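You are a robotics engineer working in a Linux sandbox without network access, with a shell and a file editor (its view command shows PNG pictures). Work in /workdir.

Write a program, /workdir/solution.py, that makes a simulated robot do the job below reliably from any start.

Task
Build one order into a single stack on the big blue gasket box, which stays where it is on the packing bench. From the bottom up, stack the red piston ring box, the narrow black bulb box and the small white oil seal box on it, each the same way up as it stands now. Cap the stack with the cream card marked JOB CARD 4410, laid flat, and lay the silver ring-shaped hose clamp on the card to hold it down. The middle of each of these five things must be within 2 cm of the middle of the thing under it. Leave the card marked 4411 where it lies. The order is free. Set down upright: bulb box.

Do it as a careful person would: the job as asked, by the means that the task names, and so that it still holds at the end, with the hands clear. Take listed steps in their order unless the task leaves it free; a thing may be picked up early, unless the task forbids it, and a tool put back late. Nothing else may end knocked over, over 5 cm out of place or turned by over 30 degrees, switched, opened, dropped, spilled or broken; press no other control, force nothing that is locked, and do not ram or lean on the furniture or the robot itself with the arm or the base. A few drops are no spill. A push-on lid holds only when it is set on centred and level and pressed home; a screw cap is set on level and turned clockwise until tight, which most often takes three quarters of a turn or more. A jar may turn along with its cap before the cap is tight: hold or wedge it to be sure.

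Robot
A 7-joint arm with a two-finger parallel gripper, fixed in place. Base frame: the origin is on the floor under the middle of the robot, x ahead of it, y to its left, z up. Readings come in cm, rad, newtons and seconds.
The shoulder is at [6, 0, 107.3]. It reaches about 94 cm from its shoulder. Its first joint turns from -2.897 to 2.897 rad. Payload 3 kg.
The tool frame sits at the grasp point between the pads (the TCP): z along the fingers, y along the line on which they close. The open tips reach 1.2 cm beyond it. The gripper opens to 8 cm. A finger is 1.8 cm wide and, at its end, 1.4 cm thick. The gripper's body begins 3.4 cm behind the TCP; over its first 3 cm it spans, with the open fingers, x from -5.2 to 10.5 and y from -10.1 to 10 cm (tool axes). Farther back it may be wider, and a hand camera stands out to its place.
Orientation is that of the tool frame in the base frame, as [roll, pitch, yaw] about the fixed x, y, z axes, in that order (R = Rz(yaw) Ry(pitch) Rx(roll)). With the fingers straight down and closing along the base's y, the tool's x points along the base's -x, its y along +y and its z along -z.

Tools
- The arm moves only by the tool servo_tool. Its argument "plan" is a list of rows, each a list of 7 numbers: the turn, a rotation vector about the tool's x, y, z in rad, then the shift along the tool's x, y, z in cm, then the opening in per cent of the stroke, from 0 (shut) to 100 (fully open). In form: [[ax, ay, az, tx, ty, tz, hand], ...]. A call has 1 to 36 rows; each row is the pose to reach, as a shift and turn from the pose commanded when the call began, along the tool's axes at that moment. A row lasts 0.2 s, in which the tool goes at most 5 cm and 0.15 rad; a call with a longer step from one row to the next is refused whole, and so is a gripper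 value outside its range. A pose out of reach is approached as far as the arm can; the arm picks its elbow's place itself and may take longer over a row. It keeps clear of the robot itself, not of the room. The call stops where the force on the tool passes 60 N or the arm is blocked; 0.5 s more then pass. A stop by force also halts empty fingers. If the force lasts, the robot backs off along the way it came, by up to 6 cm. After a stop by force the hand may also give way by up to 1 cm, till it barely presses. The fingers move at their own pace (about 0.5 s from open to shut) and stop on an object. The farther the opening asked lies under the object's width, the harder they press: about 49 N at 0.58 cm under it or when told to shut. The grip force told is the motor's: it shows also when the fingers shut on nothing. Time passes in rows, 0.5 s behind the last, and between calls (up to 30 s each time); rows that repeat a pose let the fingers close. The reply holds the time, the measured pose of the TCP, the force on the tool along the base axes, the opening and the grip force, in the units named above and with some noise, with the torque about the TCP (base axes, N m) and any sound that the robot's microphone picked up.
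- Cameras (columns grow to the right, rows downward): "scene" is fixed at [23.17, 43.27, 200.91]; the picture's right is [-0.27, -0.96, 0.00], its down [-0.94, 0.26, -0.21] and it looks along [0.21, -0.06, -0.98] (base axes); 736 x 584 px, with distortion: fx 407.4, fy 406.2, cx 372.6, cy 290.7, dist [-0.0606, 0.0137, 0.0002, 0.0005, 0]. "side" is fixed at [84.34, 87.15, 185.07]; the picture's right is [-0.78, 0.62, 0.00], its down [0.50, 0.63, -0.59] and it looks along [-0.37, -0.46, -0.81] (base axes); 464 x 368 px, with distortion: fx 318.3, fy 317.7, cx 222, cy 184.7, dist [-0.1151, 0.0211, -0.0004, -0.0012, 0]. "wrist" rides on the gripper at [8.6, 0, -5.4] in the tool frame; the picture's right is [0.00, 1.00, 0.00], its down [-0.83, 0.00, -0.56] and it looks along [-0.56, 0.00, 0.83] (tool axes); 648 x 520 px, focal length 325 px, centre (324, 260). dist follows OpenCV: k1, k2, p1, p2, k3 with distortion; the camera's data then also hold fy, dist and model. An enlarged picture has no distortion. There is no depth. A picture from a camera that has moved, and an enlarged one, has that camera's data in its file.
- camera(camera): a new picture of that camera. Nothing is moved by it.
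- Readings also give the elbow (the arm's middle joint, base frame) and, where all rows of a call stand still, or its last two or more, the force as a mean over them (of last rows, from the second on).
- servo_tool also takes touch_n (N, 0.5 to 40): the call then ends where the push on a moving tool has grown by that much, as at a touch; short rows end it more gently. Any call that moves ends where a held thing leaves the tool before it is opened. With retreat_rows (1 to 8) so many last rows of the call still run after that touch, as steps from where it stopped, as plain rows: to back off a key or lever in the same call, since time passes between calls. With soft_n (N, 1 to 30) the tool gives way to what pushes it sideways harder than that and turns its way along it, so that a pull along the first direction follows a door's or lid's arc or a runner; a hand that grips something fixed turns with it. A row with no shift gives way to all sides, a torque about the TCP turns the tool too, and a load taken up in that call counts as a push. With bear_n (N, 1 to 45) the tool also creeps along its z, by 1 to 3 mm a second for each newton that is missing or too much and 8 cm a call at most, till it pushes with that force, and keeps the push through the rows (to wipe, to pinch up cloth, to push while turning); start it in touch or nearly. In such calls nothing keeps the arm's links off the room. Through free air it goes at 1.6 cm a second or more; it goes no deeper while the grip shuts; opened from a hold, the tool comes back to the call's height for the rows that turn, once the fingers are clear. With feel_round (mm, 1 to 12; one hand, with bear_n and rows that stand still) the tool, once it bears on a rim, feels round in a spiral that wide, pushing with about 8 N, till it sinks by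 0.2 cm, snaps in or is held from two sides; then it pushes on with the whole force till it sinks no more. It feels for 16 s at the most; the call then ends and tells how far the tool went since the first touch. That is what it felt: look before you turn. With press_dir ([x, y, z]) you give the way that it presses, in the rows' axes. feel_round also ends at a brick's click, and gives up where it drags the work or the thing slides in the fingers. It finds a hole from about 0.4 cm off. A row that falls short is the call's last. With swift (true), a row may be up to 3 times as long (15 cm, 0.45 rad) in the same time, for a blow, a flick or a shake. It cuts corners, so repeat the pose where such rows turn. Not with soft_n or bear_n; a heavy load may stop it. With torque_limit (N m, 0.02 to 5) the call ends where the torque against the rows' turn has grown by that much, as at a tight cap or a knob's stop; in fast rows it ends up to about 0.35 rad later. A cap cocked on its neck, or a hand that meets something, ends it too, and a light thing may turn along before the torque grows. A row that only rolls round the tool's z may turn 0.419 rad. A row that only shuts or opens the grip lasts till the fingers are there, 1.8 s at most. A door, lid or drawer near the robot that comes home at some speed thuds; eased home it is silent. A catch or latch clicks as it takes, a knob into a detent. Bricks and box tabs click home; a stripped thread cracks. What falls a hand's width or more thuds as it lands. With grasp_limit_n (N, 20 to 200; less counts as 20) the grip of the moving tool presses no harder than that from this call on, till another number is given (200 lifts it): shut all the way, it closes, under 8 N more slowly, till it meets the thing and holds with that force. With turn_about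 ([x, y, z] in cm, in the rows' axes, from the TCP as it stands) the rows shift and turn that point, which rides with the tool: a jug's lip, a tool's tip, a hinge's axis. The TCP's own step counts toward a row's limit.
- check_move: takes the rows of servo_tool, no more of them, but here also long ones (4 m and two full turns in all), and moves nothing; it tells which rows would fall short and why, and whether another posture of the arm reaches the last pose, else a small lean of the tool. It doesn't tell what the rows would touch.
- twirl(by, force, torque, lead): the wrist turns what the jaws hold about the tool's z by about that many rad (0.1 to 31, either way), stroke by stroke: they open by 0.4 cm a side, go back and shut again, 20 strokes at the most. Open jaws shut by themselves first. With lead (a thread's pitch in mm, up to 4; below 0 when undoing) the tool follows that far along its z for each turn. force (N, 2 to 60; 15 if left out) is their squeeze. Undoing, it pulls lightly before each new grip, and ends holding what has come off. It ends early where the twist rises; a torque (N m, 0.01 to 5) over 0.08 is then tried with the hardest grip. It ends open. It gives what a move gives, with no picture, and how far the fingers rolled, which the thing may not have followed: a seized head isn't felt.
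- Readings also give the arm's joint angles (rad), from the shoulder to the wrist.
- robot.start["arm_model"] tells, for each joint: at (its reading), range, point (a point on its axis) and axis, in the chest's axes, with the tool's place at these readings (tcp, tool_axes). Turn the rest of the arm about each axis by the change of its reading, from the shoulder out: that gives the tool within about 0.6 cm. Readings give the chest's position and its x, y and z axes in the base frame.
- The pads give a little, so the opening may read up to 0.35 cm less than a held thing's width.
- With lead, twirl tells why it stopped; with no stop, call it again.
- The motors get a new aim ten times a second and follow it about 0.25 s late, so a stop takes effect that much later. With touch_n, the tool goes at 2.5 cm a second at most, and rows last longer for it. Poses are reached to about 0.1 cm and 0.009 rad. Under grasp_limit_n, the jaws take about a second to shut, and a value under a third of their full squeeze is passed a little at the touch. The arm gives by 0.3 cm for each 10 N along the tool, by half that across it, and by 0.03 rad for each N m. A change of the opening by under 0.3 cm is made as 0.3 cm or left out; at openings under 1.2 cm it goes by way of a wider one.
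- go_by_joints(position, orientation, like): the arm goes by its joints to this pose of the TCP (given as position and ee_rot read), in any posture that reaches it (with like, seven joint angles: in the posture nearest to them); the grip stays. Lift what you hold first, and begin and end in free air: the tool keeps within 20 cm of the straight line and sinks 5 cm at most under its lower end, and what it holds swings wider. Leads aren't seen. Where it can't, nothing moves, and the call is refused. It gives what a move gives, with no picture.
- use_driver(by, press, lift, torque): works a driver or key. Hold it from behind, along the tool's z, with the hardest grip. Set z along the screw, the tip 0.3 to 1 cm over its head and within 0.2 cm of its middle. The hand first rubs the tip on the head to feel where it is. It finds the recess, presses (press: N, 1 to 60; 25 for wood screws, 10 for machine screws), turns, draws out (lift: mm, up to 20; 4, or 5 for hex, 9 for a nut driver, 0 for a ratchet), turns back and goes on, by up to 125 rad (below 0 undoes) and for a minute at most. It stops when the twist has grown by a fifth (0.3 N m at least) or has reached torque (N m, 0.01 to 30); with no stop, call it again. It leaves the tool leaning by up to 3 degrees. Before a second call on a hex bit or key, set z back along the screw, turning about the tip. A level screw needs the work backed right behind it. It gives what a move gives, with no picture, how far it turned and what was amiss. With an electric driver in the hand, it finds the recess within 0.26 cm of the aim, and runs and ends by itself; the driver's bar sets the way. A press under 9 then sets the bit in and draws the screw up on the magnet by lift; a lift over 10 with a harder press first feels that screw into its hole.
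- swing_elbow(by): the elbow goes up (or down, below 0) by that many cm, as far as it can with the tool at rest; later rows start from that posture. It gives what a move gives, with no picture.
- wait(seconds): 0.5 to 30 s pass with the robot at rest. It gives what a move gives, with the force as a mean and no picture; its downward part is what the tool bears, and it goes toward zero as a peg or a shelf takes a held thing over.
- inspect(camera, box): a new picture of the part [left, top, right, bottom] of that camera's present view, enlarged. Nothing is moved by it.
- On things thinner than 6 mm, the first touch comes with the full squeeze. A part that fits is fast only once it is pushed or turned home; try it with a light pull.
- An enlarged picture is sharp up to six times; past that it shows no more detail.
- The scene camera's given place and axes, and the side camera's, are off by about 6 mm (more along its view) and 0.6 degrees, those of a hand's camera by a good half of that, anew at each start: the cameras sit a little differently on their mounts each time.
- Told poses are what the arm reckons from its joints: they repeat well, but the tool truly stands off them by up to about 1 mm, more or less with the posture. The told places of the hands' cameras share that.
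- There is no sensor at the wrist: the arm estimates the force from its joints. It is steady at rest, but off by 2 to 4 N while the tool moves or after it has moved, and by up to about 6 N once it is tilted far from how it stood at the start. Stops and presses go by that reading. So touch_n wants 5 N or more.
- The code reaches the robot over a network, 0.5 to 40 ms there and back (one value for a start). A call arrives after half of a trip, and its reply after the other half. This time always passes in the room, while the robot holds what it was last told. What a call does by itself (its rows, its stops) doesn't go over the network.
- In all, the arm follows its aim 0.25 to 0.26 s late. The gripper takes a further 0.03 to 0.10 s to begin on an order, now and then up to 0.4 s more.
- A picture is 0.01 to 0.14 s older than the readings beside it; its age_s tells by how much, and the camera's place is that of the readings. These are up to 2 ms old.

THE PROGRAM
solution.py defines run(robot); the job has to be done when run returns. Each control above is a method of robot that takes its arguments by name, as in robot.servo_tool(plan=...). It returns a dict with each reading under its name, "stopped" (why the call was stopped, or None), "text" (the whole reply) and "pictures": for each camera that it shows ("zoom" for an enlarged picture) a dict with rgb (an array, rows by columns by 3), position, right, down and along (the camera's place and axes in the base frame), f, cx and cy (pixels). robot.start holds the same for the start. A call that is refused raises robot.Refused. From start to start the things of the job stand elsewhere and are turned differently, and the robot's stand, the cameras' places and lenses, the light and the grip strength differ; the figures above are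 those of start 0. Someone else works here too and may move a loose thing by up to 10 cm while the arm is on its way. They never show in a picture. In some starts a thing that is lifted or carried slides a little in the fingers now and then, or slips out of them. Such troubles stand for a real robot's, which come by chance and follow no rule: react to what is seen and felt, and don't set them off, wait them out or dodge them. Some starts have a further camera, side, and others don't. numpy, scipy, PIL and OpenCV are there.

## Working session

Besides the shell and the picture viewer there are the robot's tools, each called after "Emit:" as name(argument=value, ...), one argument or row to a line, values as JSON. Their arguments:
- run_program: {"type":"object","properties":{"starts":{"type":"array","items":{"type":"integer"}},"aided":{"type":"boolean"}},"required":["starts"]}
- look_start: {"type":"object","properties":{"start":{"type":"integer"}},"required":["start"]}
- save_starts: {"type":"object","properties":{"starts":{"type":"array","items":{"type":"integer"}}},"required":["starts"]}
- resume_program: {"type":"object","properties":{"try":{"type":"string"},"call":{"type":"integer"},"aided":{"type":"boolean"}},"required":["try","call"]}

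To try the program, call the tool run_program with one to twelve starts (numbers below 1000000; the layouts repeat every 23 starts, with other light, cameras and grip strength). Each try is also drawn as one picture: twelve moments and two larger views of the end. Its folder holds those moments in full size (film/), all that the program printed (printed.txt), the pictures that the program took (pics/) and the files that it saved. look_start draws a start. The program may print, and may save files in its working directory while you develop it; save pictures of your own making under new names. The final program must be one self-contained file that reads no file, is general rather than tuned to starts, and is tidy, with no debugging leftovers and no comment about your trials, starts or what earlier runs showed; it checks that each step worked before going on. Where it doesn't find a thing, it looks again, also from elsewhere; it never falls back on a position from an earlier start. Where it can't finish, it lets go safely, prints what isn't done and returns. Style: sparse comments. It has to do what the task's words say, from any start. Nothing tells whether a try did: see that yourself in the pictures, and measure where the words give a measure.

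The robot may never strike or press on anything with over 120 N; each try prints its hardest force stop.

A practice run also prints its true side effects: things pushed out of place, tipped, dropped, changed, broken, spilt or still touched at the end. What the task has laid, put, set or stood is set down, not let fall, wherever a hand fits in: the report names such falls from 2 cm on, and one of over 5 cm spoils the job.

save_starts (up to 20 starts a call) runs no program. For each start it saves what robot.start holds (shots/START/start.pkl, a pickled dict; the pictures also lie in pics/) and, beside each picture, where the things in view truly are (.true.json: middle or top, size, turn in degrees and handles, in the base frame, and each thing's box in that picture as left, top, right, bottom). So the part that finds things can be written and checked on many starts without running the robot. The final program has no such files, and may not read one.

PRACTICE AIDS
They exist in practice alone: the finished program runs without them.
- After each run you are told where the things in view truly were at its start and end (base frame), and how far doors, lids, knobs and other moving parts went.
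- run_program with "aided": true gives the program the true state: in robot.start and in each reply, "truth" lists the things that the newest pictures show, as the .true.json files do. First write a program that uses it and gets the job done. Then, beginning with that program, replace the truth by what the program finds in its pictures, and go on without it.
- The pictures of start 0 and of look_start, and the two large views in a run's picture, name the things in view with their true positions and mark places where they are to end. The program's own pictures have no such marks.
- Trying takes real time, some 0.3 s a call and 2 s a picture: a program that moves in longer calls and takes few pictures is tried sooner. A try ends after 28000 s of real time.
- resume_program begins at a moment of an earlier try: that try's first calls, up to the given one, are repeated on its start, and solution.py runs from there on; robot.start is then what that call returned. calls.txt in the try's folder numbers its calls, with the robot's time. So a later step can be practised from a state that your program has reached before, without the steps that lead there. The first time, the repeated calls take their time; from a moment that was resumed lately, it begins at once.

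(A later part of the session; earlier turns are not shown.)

View /workdir/v/a.png

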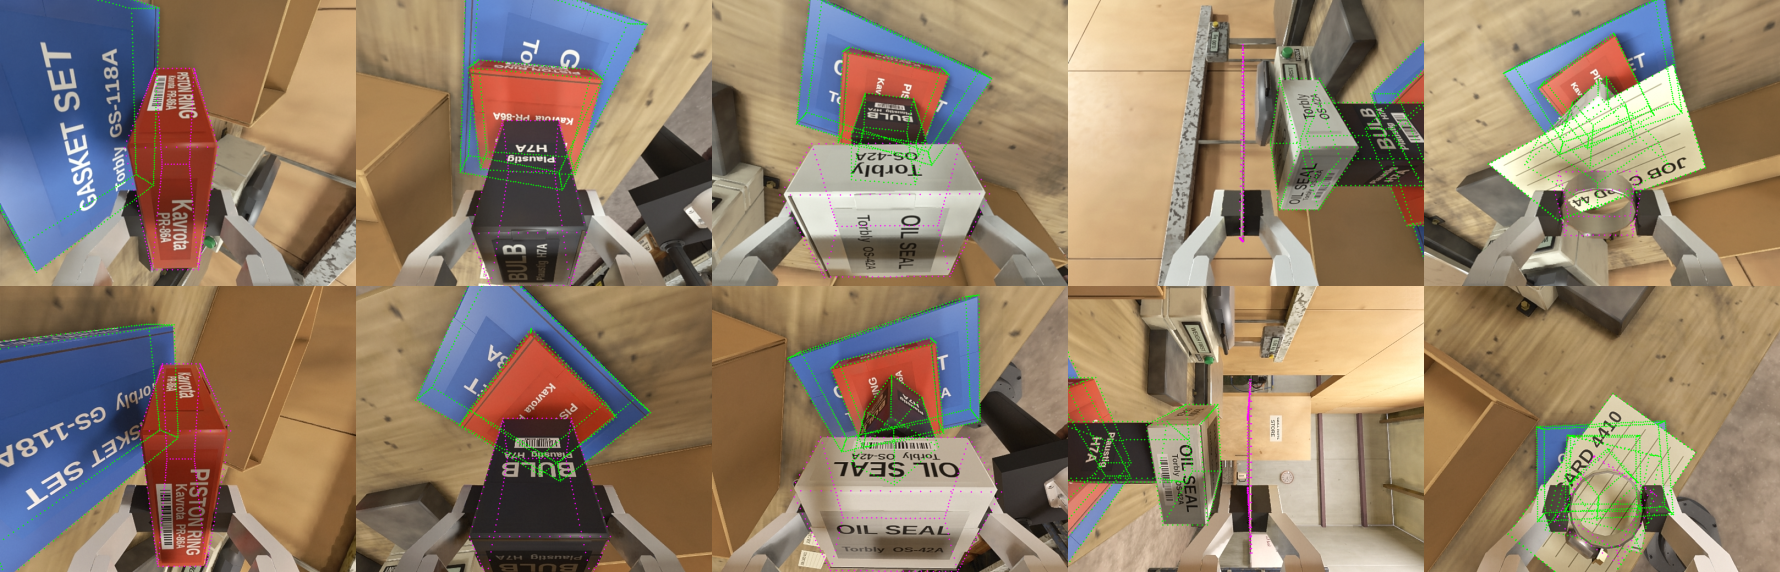

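Emit:
resume_program(
  try="039_start77",
  call=57,
  aided=true,
)

```text
start 77: the program ran to its end; ended at 124 s after 11 calls; force stops 0; side effects: none; picture: runs/041_start77/film.png
truly, at the start (base frame, cm): piston ring box middle [75.5, 10.3, 88.6], turned -174.0 degrees; gasket set box middle [61.0, 23.8, 88.8], turned -117.0 degrees; bulb box middle [50.9, 45.4, 91.1], turned 140.0 degrees; oil seal box middle [29.9, 49.6, 88.6], turned 71.0 degrees; job card middle [36.1, 61.1, 87.1], turned -51.0 degrees; hose clamp middle [41.1, 46.4, 87.7], turned 160.0 degrees
truly, at the end (base frame, cm): piston ring box middle [60.9, 23.8, 92.1], turned 151.0 degrees; gasket set box middle [61.0, 23.8, 88.8], turned -117.0 degrees; bulb box middle [50.9, 45.4, 91.1], turned 140.0 degrees; oil seal box middle [29.9, 49.6, 88.6], turned 71.0 degrees; job card middle [36.1, 61.1, 87.1], turned -51.0 degrees; hose clamp middle [41.1, 46.4, 87.7], turned 160.0 degrees; packing bench top centre drawer middle [70.7, 31.2, 74.6], slid to 0.0 (shut 0.0, open 40.0); shipping box middle [74.0, 49.4, 93.6], turned -51.0 degrees; packing bench middle centre drawer middle [70.7, 31.2, 63.1], slid to 0.0 (shut 0.0, open 40.0)
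truly, parts that move: label printer print button slides from 0 (shut) to 6 (open) mm: -0 at the start, -0 to -0 on the way, -0 at the end; label printer lid turns from 0 (shut) to 95 (open) degrees: -0 at the start, -0 to -0 on the way, -0 at the end; packing bench top centre drawer slides from 0 (shut) to 400 (open) mm: 0 at the start, 0 to 0 on the way, 0 at the end; packing bench middle centre drawer slides from 0 (shut) to 400 (open) mm: 0 at the start, 0 to 0 on the way, 0 at the end; packing bench bottom centre drawer slides from 0 (shut) to 400 (open) mm: 0 at the start, 0 to 0 on the way, 0 at the end
[59.88 21.89 95.94] [ 0.06  0.04 -0.03] [ 0.  1. -1.] 14 False [-0.05  0.16  0.41  2.3   1.77  0.46 -0.74]
[59.69 21.53 95.93] [ 0.04 -0.    0.09] [ 1.  2. -2.] 13 False [-0.04  0.15  0.4   2.31  1.69  0.44 -0.67]
[59.48 21.2  95.71] [ 0.   -0.02 -0.  ] [ 1. -0. -2.] 10 False [-0.03  0.15  0.41  2.32  1.61  0.39 -0.58]
[59.55 21.31 95.46] [ 0.03  0.01 -0.08] [ 2. -1. -0.] 9 False [-0.02  0.15  0.41  2.31  1.51  0.35 -0.49]
[59.55 21.37 95.39] [-0.01 -0.    0.03] [ 1. -1. -1.] 8 False [-0.    0.16  0.4   2.32  1.41  0.33 -0.39]
[59.57 21.43 95.22] [-0.03 -0.02  0.03] [ 1. -1. -1.] 7 False [ 0.02  0.16  0.39  2.32  1.29  0.3  -0.27]
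[59.64 21.56 95.04] [-0.01  0.03  0.03] [ 1. -1. -2.] 0 False [ 0.04  0.17  0.37  2.32  1.13  0.3  -0.13]
[59.67 21.62 94.81] [-0.02  0.02 -0.02] [ 0.  1. -1.] 0 False [0.07 0.17 0.34 2.33 0.99 0.29 0.01]
[59.75 21.7  94.61] [ 0.02  0.02 -0.05] [ 1.  0. -1.] 0 False [0.1  0.17 0.31 2.33 0.85 0.29 0.13]
[59.41 21.1  94.63] [-0.03 -0.06 -0.03] [ 1.  0. -0.] 0 False [0.1  0.16 0.3  2.34 0.85 0.3  0.13]
[59.14 20.66 94.75] [-0.01  0.03  0.09] [ 1. -0. -1.] 0 False [0.09 0.15 0.31 2.35 0.88 0.3  0.1 ]
```

```bash
cd /workdir && ls src dev && wc -l src/*
```

```text
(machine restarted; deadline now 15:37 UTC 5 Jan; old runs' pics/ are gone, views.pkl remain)
bulb data (ask:width/N): 3.94:3.95/2, 3.91:3.95/2.5, 3.88:3.95/3.6, 3.84:CRACK; other test ask 3.9:3.88/9.4. phase shuffling by long strokes unreliable.
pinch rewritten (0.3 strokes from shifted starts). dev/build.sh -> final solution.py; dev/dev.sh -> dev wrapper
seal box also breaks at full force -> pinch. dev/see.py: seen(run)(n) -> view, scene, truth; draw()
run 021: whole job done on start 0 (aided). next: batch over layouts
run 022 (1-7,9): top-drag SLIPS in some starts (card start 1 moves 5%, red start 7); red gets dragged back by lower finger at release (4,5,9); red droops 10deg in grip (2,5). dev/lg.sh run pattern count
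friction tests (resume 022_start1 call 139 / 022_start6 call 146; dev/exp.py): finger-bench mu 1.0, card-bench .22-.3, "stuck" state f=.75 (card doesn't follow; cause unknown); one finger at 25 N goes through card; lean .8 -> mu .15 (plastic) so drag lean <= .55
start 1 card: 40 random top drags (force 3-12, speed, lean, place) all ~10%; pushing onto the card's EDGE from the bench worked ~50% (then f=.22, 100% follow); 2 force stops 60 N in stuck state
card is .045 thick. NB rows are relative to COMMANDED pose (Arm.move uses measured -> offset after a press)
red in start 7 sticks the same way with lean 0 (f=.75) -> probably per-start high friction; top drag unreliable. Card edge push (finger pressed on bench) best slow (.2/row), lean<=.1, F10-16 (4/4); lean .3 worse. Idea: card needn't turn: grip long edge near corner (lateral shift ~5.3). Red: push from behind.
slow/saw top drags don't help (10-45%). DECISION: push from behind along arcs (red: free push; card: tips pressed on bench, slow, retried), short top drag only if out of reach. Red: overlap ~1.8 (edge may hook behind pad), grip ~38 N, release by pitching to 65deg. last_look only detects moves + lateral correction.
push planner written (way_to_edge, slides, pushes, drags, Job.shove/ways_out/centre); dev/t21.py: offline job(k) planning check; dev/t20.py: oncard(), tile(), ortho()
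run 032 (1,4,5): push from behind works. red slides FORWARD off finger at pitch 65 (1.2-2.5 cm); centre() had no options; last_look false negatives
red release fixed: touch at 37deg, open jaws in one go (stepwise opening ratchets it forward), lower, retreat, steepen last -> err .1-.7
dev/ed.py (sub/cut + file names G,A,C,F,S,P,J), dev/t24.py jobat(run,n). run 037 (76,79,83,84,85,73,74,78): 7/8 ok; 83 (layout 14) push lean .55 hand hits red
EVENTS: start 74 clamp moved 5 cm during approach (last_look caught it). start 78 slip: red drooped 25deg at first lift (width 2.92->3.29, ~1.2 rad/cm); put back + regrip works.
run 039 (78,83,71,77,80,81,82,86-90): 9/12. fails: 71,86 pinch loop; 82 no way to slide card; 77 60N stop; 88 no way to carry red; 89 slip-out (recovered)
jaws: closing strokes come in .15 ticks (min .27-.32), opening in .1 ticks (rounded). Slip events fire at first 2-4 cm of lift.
dev:
P.pkl
__pycache__
build.sh
collect.py
ctx.sh
dev.sh
ed.py
exp.py
jaw.pkl
lay.pkl
lg.sh
lib.py
load.py
mont.py
see.py
t1.py
t10.py
t11.py
t12.py
t13.py
t14.py
t2.py
t20.py
t21.py
t22.py
t23.py
t24.py
t25.py
t3.py
t4.py
t5.py
t6.py
t7.py
t8.py
t9.py
wrap.py

src:
01_geometry.py
02_arm.py
03_camera.py
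04_finders.py
05_scene.py
06_plans.py
07_job.py
  171 src/01_geometry.py
  202 src/02_arm.py
  129 src/03_camera.py
  232 src/04_finders.py
  165 src/05_scene.py
  182 src/06_plans.py
  408 src/07_job.py
 1489 total
```

```bash
cd /workdir && cat src/01_geometry.py src/02_arm.py
```

```text
"""Stacks one order on the gasket box.

The piston ring box and the job card don't fit between the jaws where they lie: they are slid
part way over the bench's edge and taken by their faces. The rest is taken from above.
Lengths are in cm, angles in rad; poses are 4 x 4 matrices in the base frame.
"""
import itertools

import cv2
import numpy as np
from scipy.optimize import least_squares
from scipy.spatial.transform import Rotation

BLUE, RED, BULB, SEAL = "gasket box", "piston ring box", "bulb box", "oil seal box"
CARD, OTHER_CARD, CLAMP, CARTON = "job card 4410", "job card 4411", "hose clamp", "carton"
STACK = (BLUE, RED, BULB, SEAL, CARD, CLAMP)
SUPPORT = dict(zip(STACK[1:], STACK))
SIZES = {BLUE: (20, 14, 3.5), RED: (10, 10, 3), BULB: (5, 4, 8), SEAL: (7, 7, 3),
         CARD: (12.7, 7.6, 0.05), OTHER_CARD: (12.7, 7.6, 0.05), CLAMP: (3.9, 3.9, 1.2),
         CARTON: (22, 30, 13)}

UP = np.array([0.0, 0.0, 1.0])
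STROKE = 8.0
TIP = 1.2               # the fingertips' reach beyond the TCP
FINGER = 1.45           # a fingertip's thickness


class Setback(Exception):
    """A step didn't work out; it may be tried again after a new look."""


# ---------------------------------------------------------------- geometry

def unit(v):
    return v / np.maximum(np.linalg.norm(v, axis=-1, keepdims=True), 1e-9)


def heading(angle):
    return np.stack([np.cos(angle), np.sin(angle), np.zeros_like(angle, float)], -1)


def azimuth(v):
    return np.arctan2(v[..., 1], v[..., 0])


def wrap(angle, period=2 * np.pi):
    return (angle + period / 2) % period - period / 2


def ramp(x, low, high):
    return np.clip((x - low) / (high - low), 0, 1)


def spin(vector):
    return Rotation.from_rotvec(vector).as_matrix()


def pose(position, rotation=np.eye(3)):
    position, rotation = np.asarray(position, float), np.asarray(rotation, float)
    T = np.zeros(np.broadcast_shapes(position.shape[:-1], rotation.shape[:-2]) + (4, 4))
    T[..., :3, :3], T[..., :3, 3], T[..., 3, 3] = rotation, position, 1
    return T


def flat(position, yaw):
    return pose(position, spin(np.multiply.outer(yaw, UP)))


def shifted(T, by):
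    return pose(T[..., :3, 3] + by, T[..., :3, :3])


def carry_points(T, points):
    return points @ np.swapaxes(T[..., :3, :3], -1, -2) + T[..., None, :3, 3]


def axes(z, x):
    return np.stack([x, np.cross(z, x), z], -1)


def fingers_down(side, lean=0.0):
    """The hand camera is on the side with that azimuth, and the fingers lean toward it."""
    h = heading(side)
    return axes(h * np.sin(lean) - UP * np.cos(lean), h * np.cos(lean) + UP * np.sin(lean))


def fingers_level(toward, side, dip=0.0):
    """One finger lies over the other; the camera is on the left (side 1) or right (-1)."""
    return axes(heading(toward) * np.cos(dip) - UP * np.sin(dip), heading(toward + side * np.pi / 2))


def gap(a, b):
    """Shift and turn from pose a to pose b, along a's axes."""
    d = np.linalg.inv(a) @ b
    return d[:3, 3], Rotation.from_matrix(d[:3, :3]).as_rotvec()


def route(poses, step, turn):
    """Poses at short steps along the straight legs from each of these to the next."""
    out = [poses[0]]
    for a, b in zip(poses, poses[1:]):
        d, w = gap(a, b)
        n = max(1, int(np.ceil(max(np.linalg.norm(d) / step, np.linalg.norm(w) / turn))))
        s = np.arange(1, n + 1)[:, None] / n
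        out.extend(a @ pose(d * s, spin(w * s)))
    return np.array(out)


def grid(*ranges):
    return np.stack(np.meshgrid(*ranges, indexing="ij"), -1).reshape(-1, len(ranges))


class Box:
    def __init__(self, T, size):
        self.T, self.size = T, np.array(size, float)

    middle = property(lambda self: self.T[:3, 3])
    yaw = property(lambda self: azimuth(self.T[:3, 0]))
    height = property(lambda self: np.abs(self.T[2, :3]) @ self.size)
    top = property(lambda self: self.middle[2] + self.height / 2)
    foot = property(lambda self: self.middle[2] - self.height / 2)

    def local(self, points):
        return (points - self.middle) @ self.T[:3, :3]

    def distance(self, points):
        d = np.abs(self.local(points)) - self.size / 2
        return np.linalg.norm(np.maximum(d, 0), axis=-1) + np.minimum(d.max(-1), 0)

    def inset(self, points):
        """How far points lie inside the outline, seen along the box's own z."""
        return (self.size[:2] / 2 - np.abs(self.local(points)[..., :2])).min(-1)

    def hides(self, eye, points, margin=0.25):
        start = self.local(eye)
        ray = self.local(points) - start + 1e-9
        half = self.size / 2 + [margin, margin, 0]
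        a, b = (-half - start) / ray, (half - start) / ray
        enter, leave = np.minimum(a, b).max(-1), np.maximum(a, b).min(-1)
        return (enter < leave) & (enter > 0) & (enter < 0.995)

    def frame_points(self, step=1.5):
        """Points along the twelve edges, in the box's own frame."""
        p = grid(*[np.linspace(-s / 2, s / 2, int(s / step) + 2) for s in self.size])
        return p[np.isclose(np.abs(p), self.size / 2).sum(1) >= 2]


class Bench:
    """Depth runs inward from the front edge, and side along it, to the left."""

    def __init__(self, facing, edge, z):
        self.facing, self.edge, self.z = facing, edge, z

    inward = property(lambda self: heading(self.facing))
    left = property(lambda self: heading(self.facing + np.pi / 2))

    def at(self, depth, side, height=0.0):
        outer = np.multiply.outer
        return outer(depth + self.edge, self.inward) + outer(side, self.left) + outer(self.z + height, UP)

    def depth(self, points):
        return points @ self.inward - self.edge

    def side(self, points):
        return points @ self.left

    def block(self, depth, top):
        """All that lies behind that depth and under that height."""
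        return Box(flat(self.at(depth + 50, 0, top - 50), self.facing), (100, 400, 100))


# ---------------------------------------------------------------- the arm

def hand_balls(width):
    """Balls (x, y, z, radius) that fill the hand, in the tool frame."""
    y = width / 2
    finger = [(x, y + dy, z, 0.2) for x in (-0.7, 0.7) for dy in (0.2, 1.25) for z in (-0.8, 1.0)]
    finger += [(0, y + 0.75, 0.2, 0.7), (0, y + 1.5, -1.9, 0.8), (0, y + 1.9, -3.0, 0.9)]
    balls = finger + [(x, -dy, z, r) for x, dy, z, r in finger]
    balls += [(x, dy, -4.4, 1.0) for x in (-1.2, 1.2) for dy in np.linspace(-9.2, 9.2, 11)]
    balls += [(0, dy, z, r) for z, r in ((-6.8, 2.6), (-9.8, 3.2)) for dy in np.linspace(-7.8, 7.8, 7)]
    balls += [(-4, dy, z, 1.3) for dy in (-0.8, 0.8) for z in (-5.0, -8.0)]
    balls += [(9, 0, -6.2, 2.4), (6, 0, -8.3, 1.2), (0, -5.5, -14, 3.8), (0, 8, -12, 2)]
    balls += [(0, 0, z, 5.0) for z in (-15, -19, -23)]
    return np.array(balls)


def room(points, radii, boxes):
    """The least clearance between balls (the last axis but one) and boxes."""
    return np.min([(box.distance(points) - radii).min(-1) for box in boxes], 0)


def hand_room(poses, width, boxes, fingers=True):
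    balls = hand_balls(width)
    balls = balls[fingers | (balls[:, 2] < -3.4)]
    return room(carry_points(poses, balls[:, :3]), balls[:, 3], boxes)


class Kinematics:
    def __init__(self, start):
        model = start["arm_model"]
        chest = pose(start["chest position"], np.transpose(start["chest axes"]))
        self.at = np.array(model["at"])
        self.low, self.high = np.transpose(model["range"])
        self.low[3] = 0.55                  # short of the stretched elbow
        self.points = carry_points(chest, np.array(model["point"]))
        self.axes = unit(np.array(model["axis"]) @ chest[:3, :3].T)
        self.cross = np.array([np.cross(np.eye(3), a) for a in self.axes])
        self.tool = chest @ pose(model["tcp"], np.transpose(model["tool_axes"]))
        self.shoulder = self.points[0]

    def forward(self, q):
        """Tool poses, and the joints' points and axes, for rows of joint angles."""
        R, t, points, directions = np.tile(np.eye(3), (len(q), 1, 1)), 0, [], []
        for point, axis, K, angle in zip(self.points, self.axes, self.cross, (q - self.at).T):
            points.append(R @ point + t)
            directions.append(R @ axis)
            angle = angle[:, None, None]
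            R = R @ (np.eye(3) + np.sin(angle) * K + (1 - np.cos(angle)) * (K @ K))
            t = points[-1] - R @ point
        return pose(t, R) @ self.tool, np.stack(points, 1), np.stack(directions, 1)

    def _offset(self, q):
        return (2 * q - self.low - self.high) / (self.high - self.low)

    def solve(self, goals, q, rounds, ease=0.1):
        """Joint angles near q for these poses, and whether they reach them."""
        for k in range(rounds):
            T, points, directions = self.forward(q)
            turn = Rotation.from_matrix(goals[..., :3, :3] @ T[:, :3, :3].transpose(0, 2, 1))
            error = np.c_[(goals[..., :3, 3] - T[:, :3, 3]) / 30, turn.as_rotvec()]
            Jt = np.concatenate([np.cross(directions, T[:, None, :3, 3] - points) / 30, directions], 2)
            J = Jt.transpose(0, 2, 1)
            pull = -ease * self._offset(q)[..., None] ** 5 * (k < rounds - 3)
            dq = (Jt @ np.linalg.solve(J @ Jt + 1e-3 * np.eye(6), error[..., None] - J @ pull) + pull)[..., 0]
            q = np.clip(q + dq / np.maximum(1, 2 * np.abs(dq).max(1, keepdims=True)), self.low, self.high)
        return q, np.linalg.norm(error, axis=1) < 0.005

    def strain(self, q, boxes):
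        """The cost of postures: joints near their stops, a low elbow, links near the boxes."""
        joints = self.forward(q)[1]
        elbow, wrist = joints[:, 3], joints[:, 4]
        links = elbow[:, None] + (wrist - elbow)[:, None] * np.linspace(0, 1, 7)[:, None]
        clear = room(links, 8.0, boxes)
        cost = 3 * (self._offset(q) ** 12).sum(1) + ramp(elbow[:, 2] - self.shoulder[2], 22, 0)
        cost += ramp(q[:, 1], 0, -1) + ramp(clear, 5, 0)
        return np.where(clear > 0, cost, np.inf)

    def seeds(self, goal):
        toward = azimuth(goal[:3, 3] - self.shoulder)
        bends = (0.0,) if goal[2, 2] < -0.6 else (-1.8, 1.8)
        return [[toward - swing - 0.3 * bend, 0.4, swing, 1.9, bend, 1.2, roll]
                for swing in (-0.5, 0, 0.5) for bend in bends for roll in (-2.7, -0.8, 1.1)]

    def follow(self, paths, boxes, start=None):
        """For each path of tool poses: the cost of its worst posture, and the posture to begin in."""
        trials = [(i, q) for i, path in enumerate(paths)
                  for q in (self.seeds(path[0]) if start is None else [start])]
        which, q = np.array([i for i, _ in trials]), np.array([q for _, q in trials])
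        length = max(len(path) for path in paths)
        padded = np.array([[*path, *[path[-1]] * (length - len(path))] for path in paths])
        worst, first = np.zeros(len(q)), None
        for k in range(length):
            fresh = k == 0 and start is None
            q, reached = self.solve(padded[which, k], q, *((40, 0.1) if fresh else (6, 0.02)))
            first = q if first is None else first
            worst = np.maximum(worst, self.strain(q, boxes))
            keep = reached & np.isfinite(worst)
            which, q, worst, first = which[keep], q[keep], worst[keep], first[keep]
            if not len(q):
                break
        costs, postures = np.full(len(paths), np.inf), np.zeros((len(paths), 7))
        for k in np.argsort(-worst):
            costs[which[k]], postures[which[k]] = worst[k], first[k]
        return costs, postures

    def choose(self, options, boxes, start=None, near=None):
        """The options (cost, poses, anything) that the arm can follow, best first, with postures."""
        options, found = sorted(options, key=lambda option: option[0]), []
        for k in range(0, len(options), 24):
            batch = options[k:k + 24]
            if found and batch[0][0] + 0.3 > found[0][0]:
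                break
            costs, postures = self.follow([route(option[1], 6, 0.25) for option in batch], boxes, start)
            if near is not None:
                costs += 0.05 * np.abs(postures - near).sum(1)
            found += [(option[0] + cost, option[1], option[2], q)
                      for option, cost, q in zip(batch, costs, postures) if np.isfinite(cost)]
            found.sort(key=lambda option: option[0])
        return found


def percent(width):
    return float(np.clip(100 * width / STROKE, 0, 100))


class Arm:
    """The robot's controls, in poses and cm."""

    def __init__(self, robot):
        self.robot, self.reading, self.opening = robot, robot.start, robot.start["width"]

    joints = property(lambda self: np.array(self.reading["joint angles"]))
    width = property(lambda self: self.reading["width"])
    squeeze = property(lambda self: self.reading["grasp_force"])

    @property
    def pose(self):
        return pose(self.reading["position"], Rotation.from_euler("xyz", self.reading["ee_rot"]).as_matrix())

    def _rows(self, poses):
        here = self.pose
        return [[*w.tolist(), *d.tolist(), percent(self.opening)] for d, w in (gap(here, T) for T in poses)]

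    def move(self, *poses, step=3.0, turn=0.12, **options):
        """Goes through the poses; returns why it was stopped on the way, or None."""
        path = route([self.pose, *poses], step, turn)[1:]
        count = min(35, int(2.5 / turn))
        while len(path):
            part, path = path[:count], path[count:]
            rows = self._rows(route([self.pose, *part], 4.9, 0.145)[1:36])
            self.reading = self.robot.servo_tool(plan=rows + rows[-1:], **options)
            if self.reading["stopped"]:
                return self.reading["stopped"]
        return None

    def can_follow(self, *poses):
        rows = self._rows(route([self.pose, *poses], 12, 0.4)[1:37])
        return "would fall short" not in self.robot.check_move(plan=rows)

    def swing(self, T, posture):
        """Goes by the joints; returns whether it arrived."""
        angles = Rotation.from_matrix(T[:3, :3]).as_euler("xyz")
        try:
            self.reading = self.robot.go_by_joints(position=T[:3, 3].tolist(), orientation=angles.tolist(),
                                                   like=posture.tolist())
        except self.robot.Refused:
            return False
        return self.is_at(T, 1.0)

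    def is_at(self, T, within):
        d, w = gap(self.pose, T)
        return np.linalg.norm(d) < within and np.linalg.norm(w) < 0.05

    def jaws(self, width, rows=3, **options):
        self.opening = width
        self.reading = self.robot.servo_tool(plan=[[0] * 6 + [percent(width)]] * rows, **options)

    def pinch(self, width, force):
        """Closes on a light carton of about that width until it feels that force.

        The jaws' shortest stroke, 3 mm, is enough to crush it. So each stroke begins where it
        will end about one millimetre further in than any before.
        """
        self.jaws(width + 1.0, grasp_limit_n=20)
        reached = min(width + 0.3, STROKE - 0.55)
        for _ in range(70):
            here = self.width
            if here - 0.3 < reached - 0.135:
                self.jaws(max(reached + 0.49, here + 0.38), rows=2)
                continue
            self.jaws(here - 0.22)
            reached = min(reached, here - 0.3)
            if self.squeeze > force or self.width < width - 0.6:
                return

    def rest(self):
        self.reading = self.robot.wait(seconds=0.5)

    def picture(self, camera):
        return self.robot.camera(camera=camera)["pictures"][camera]
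```

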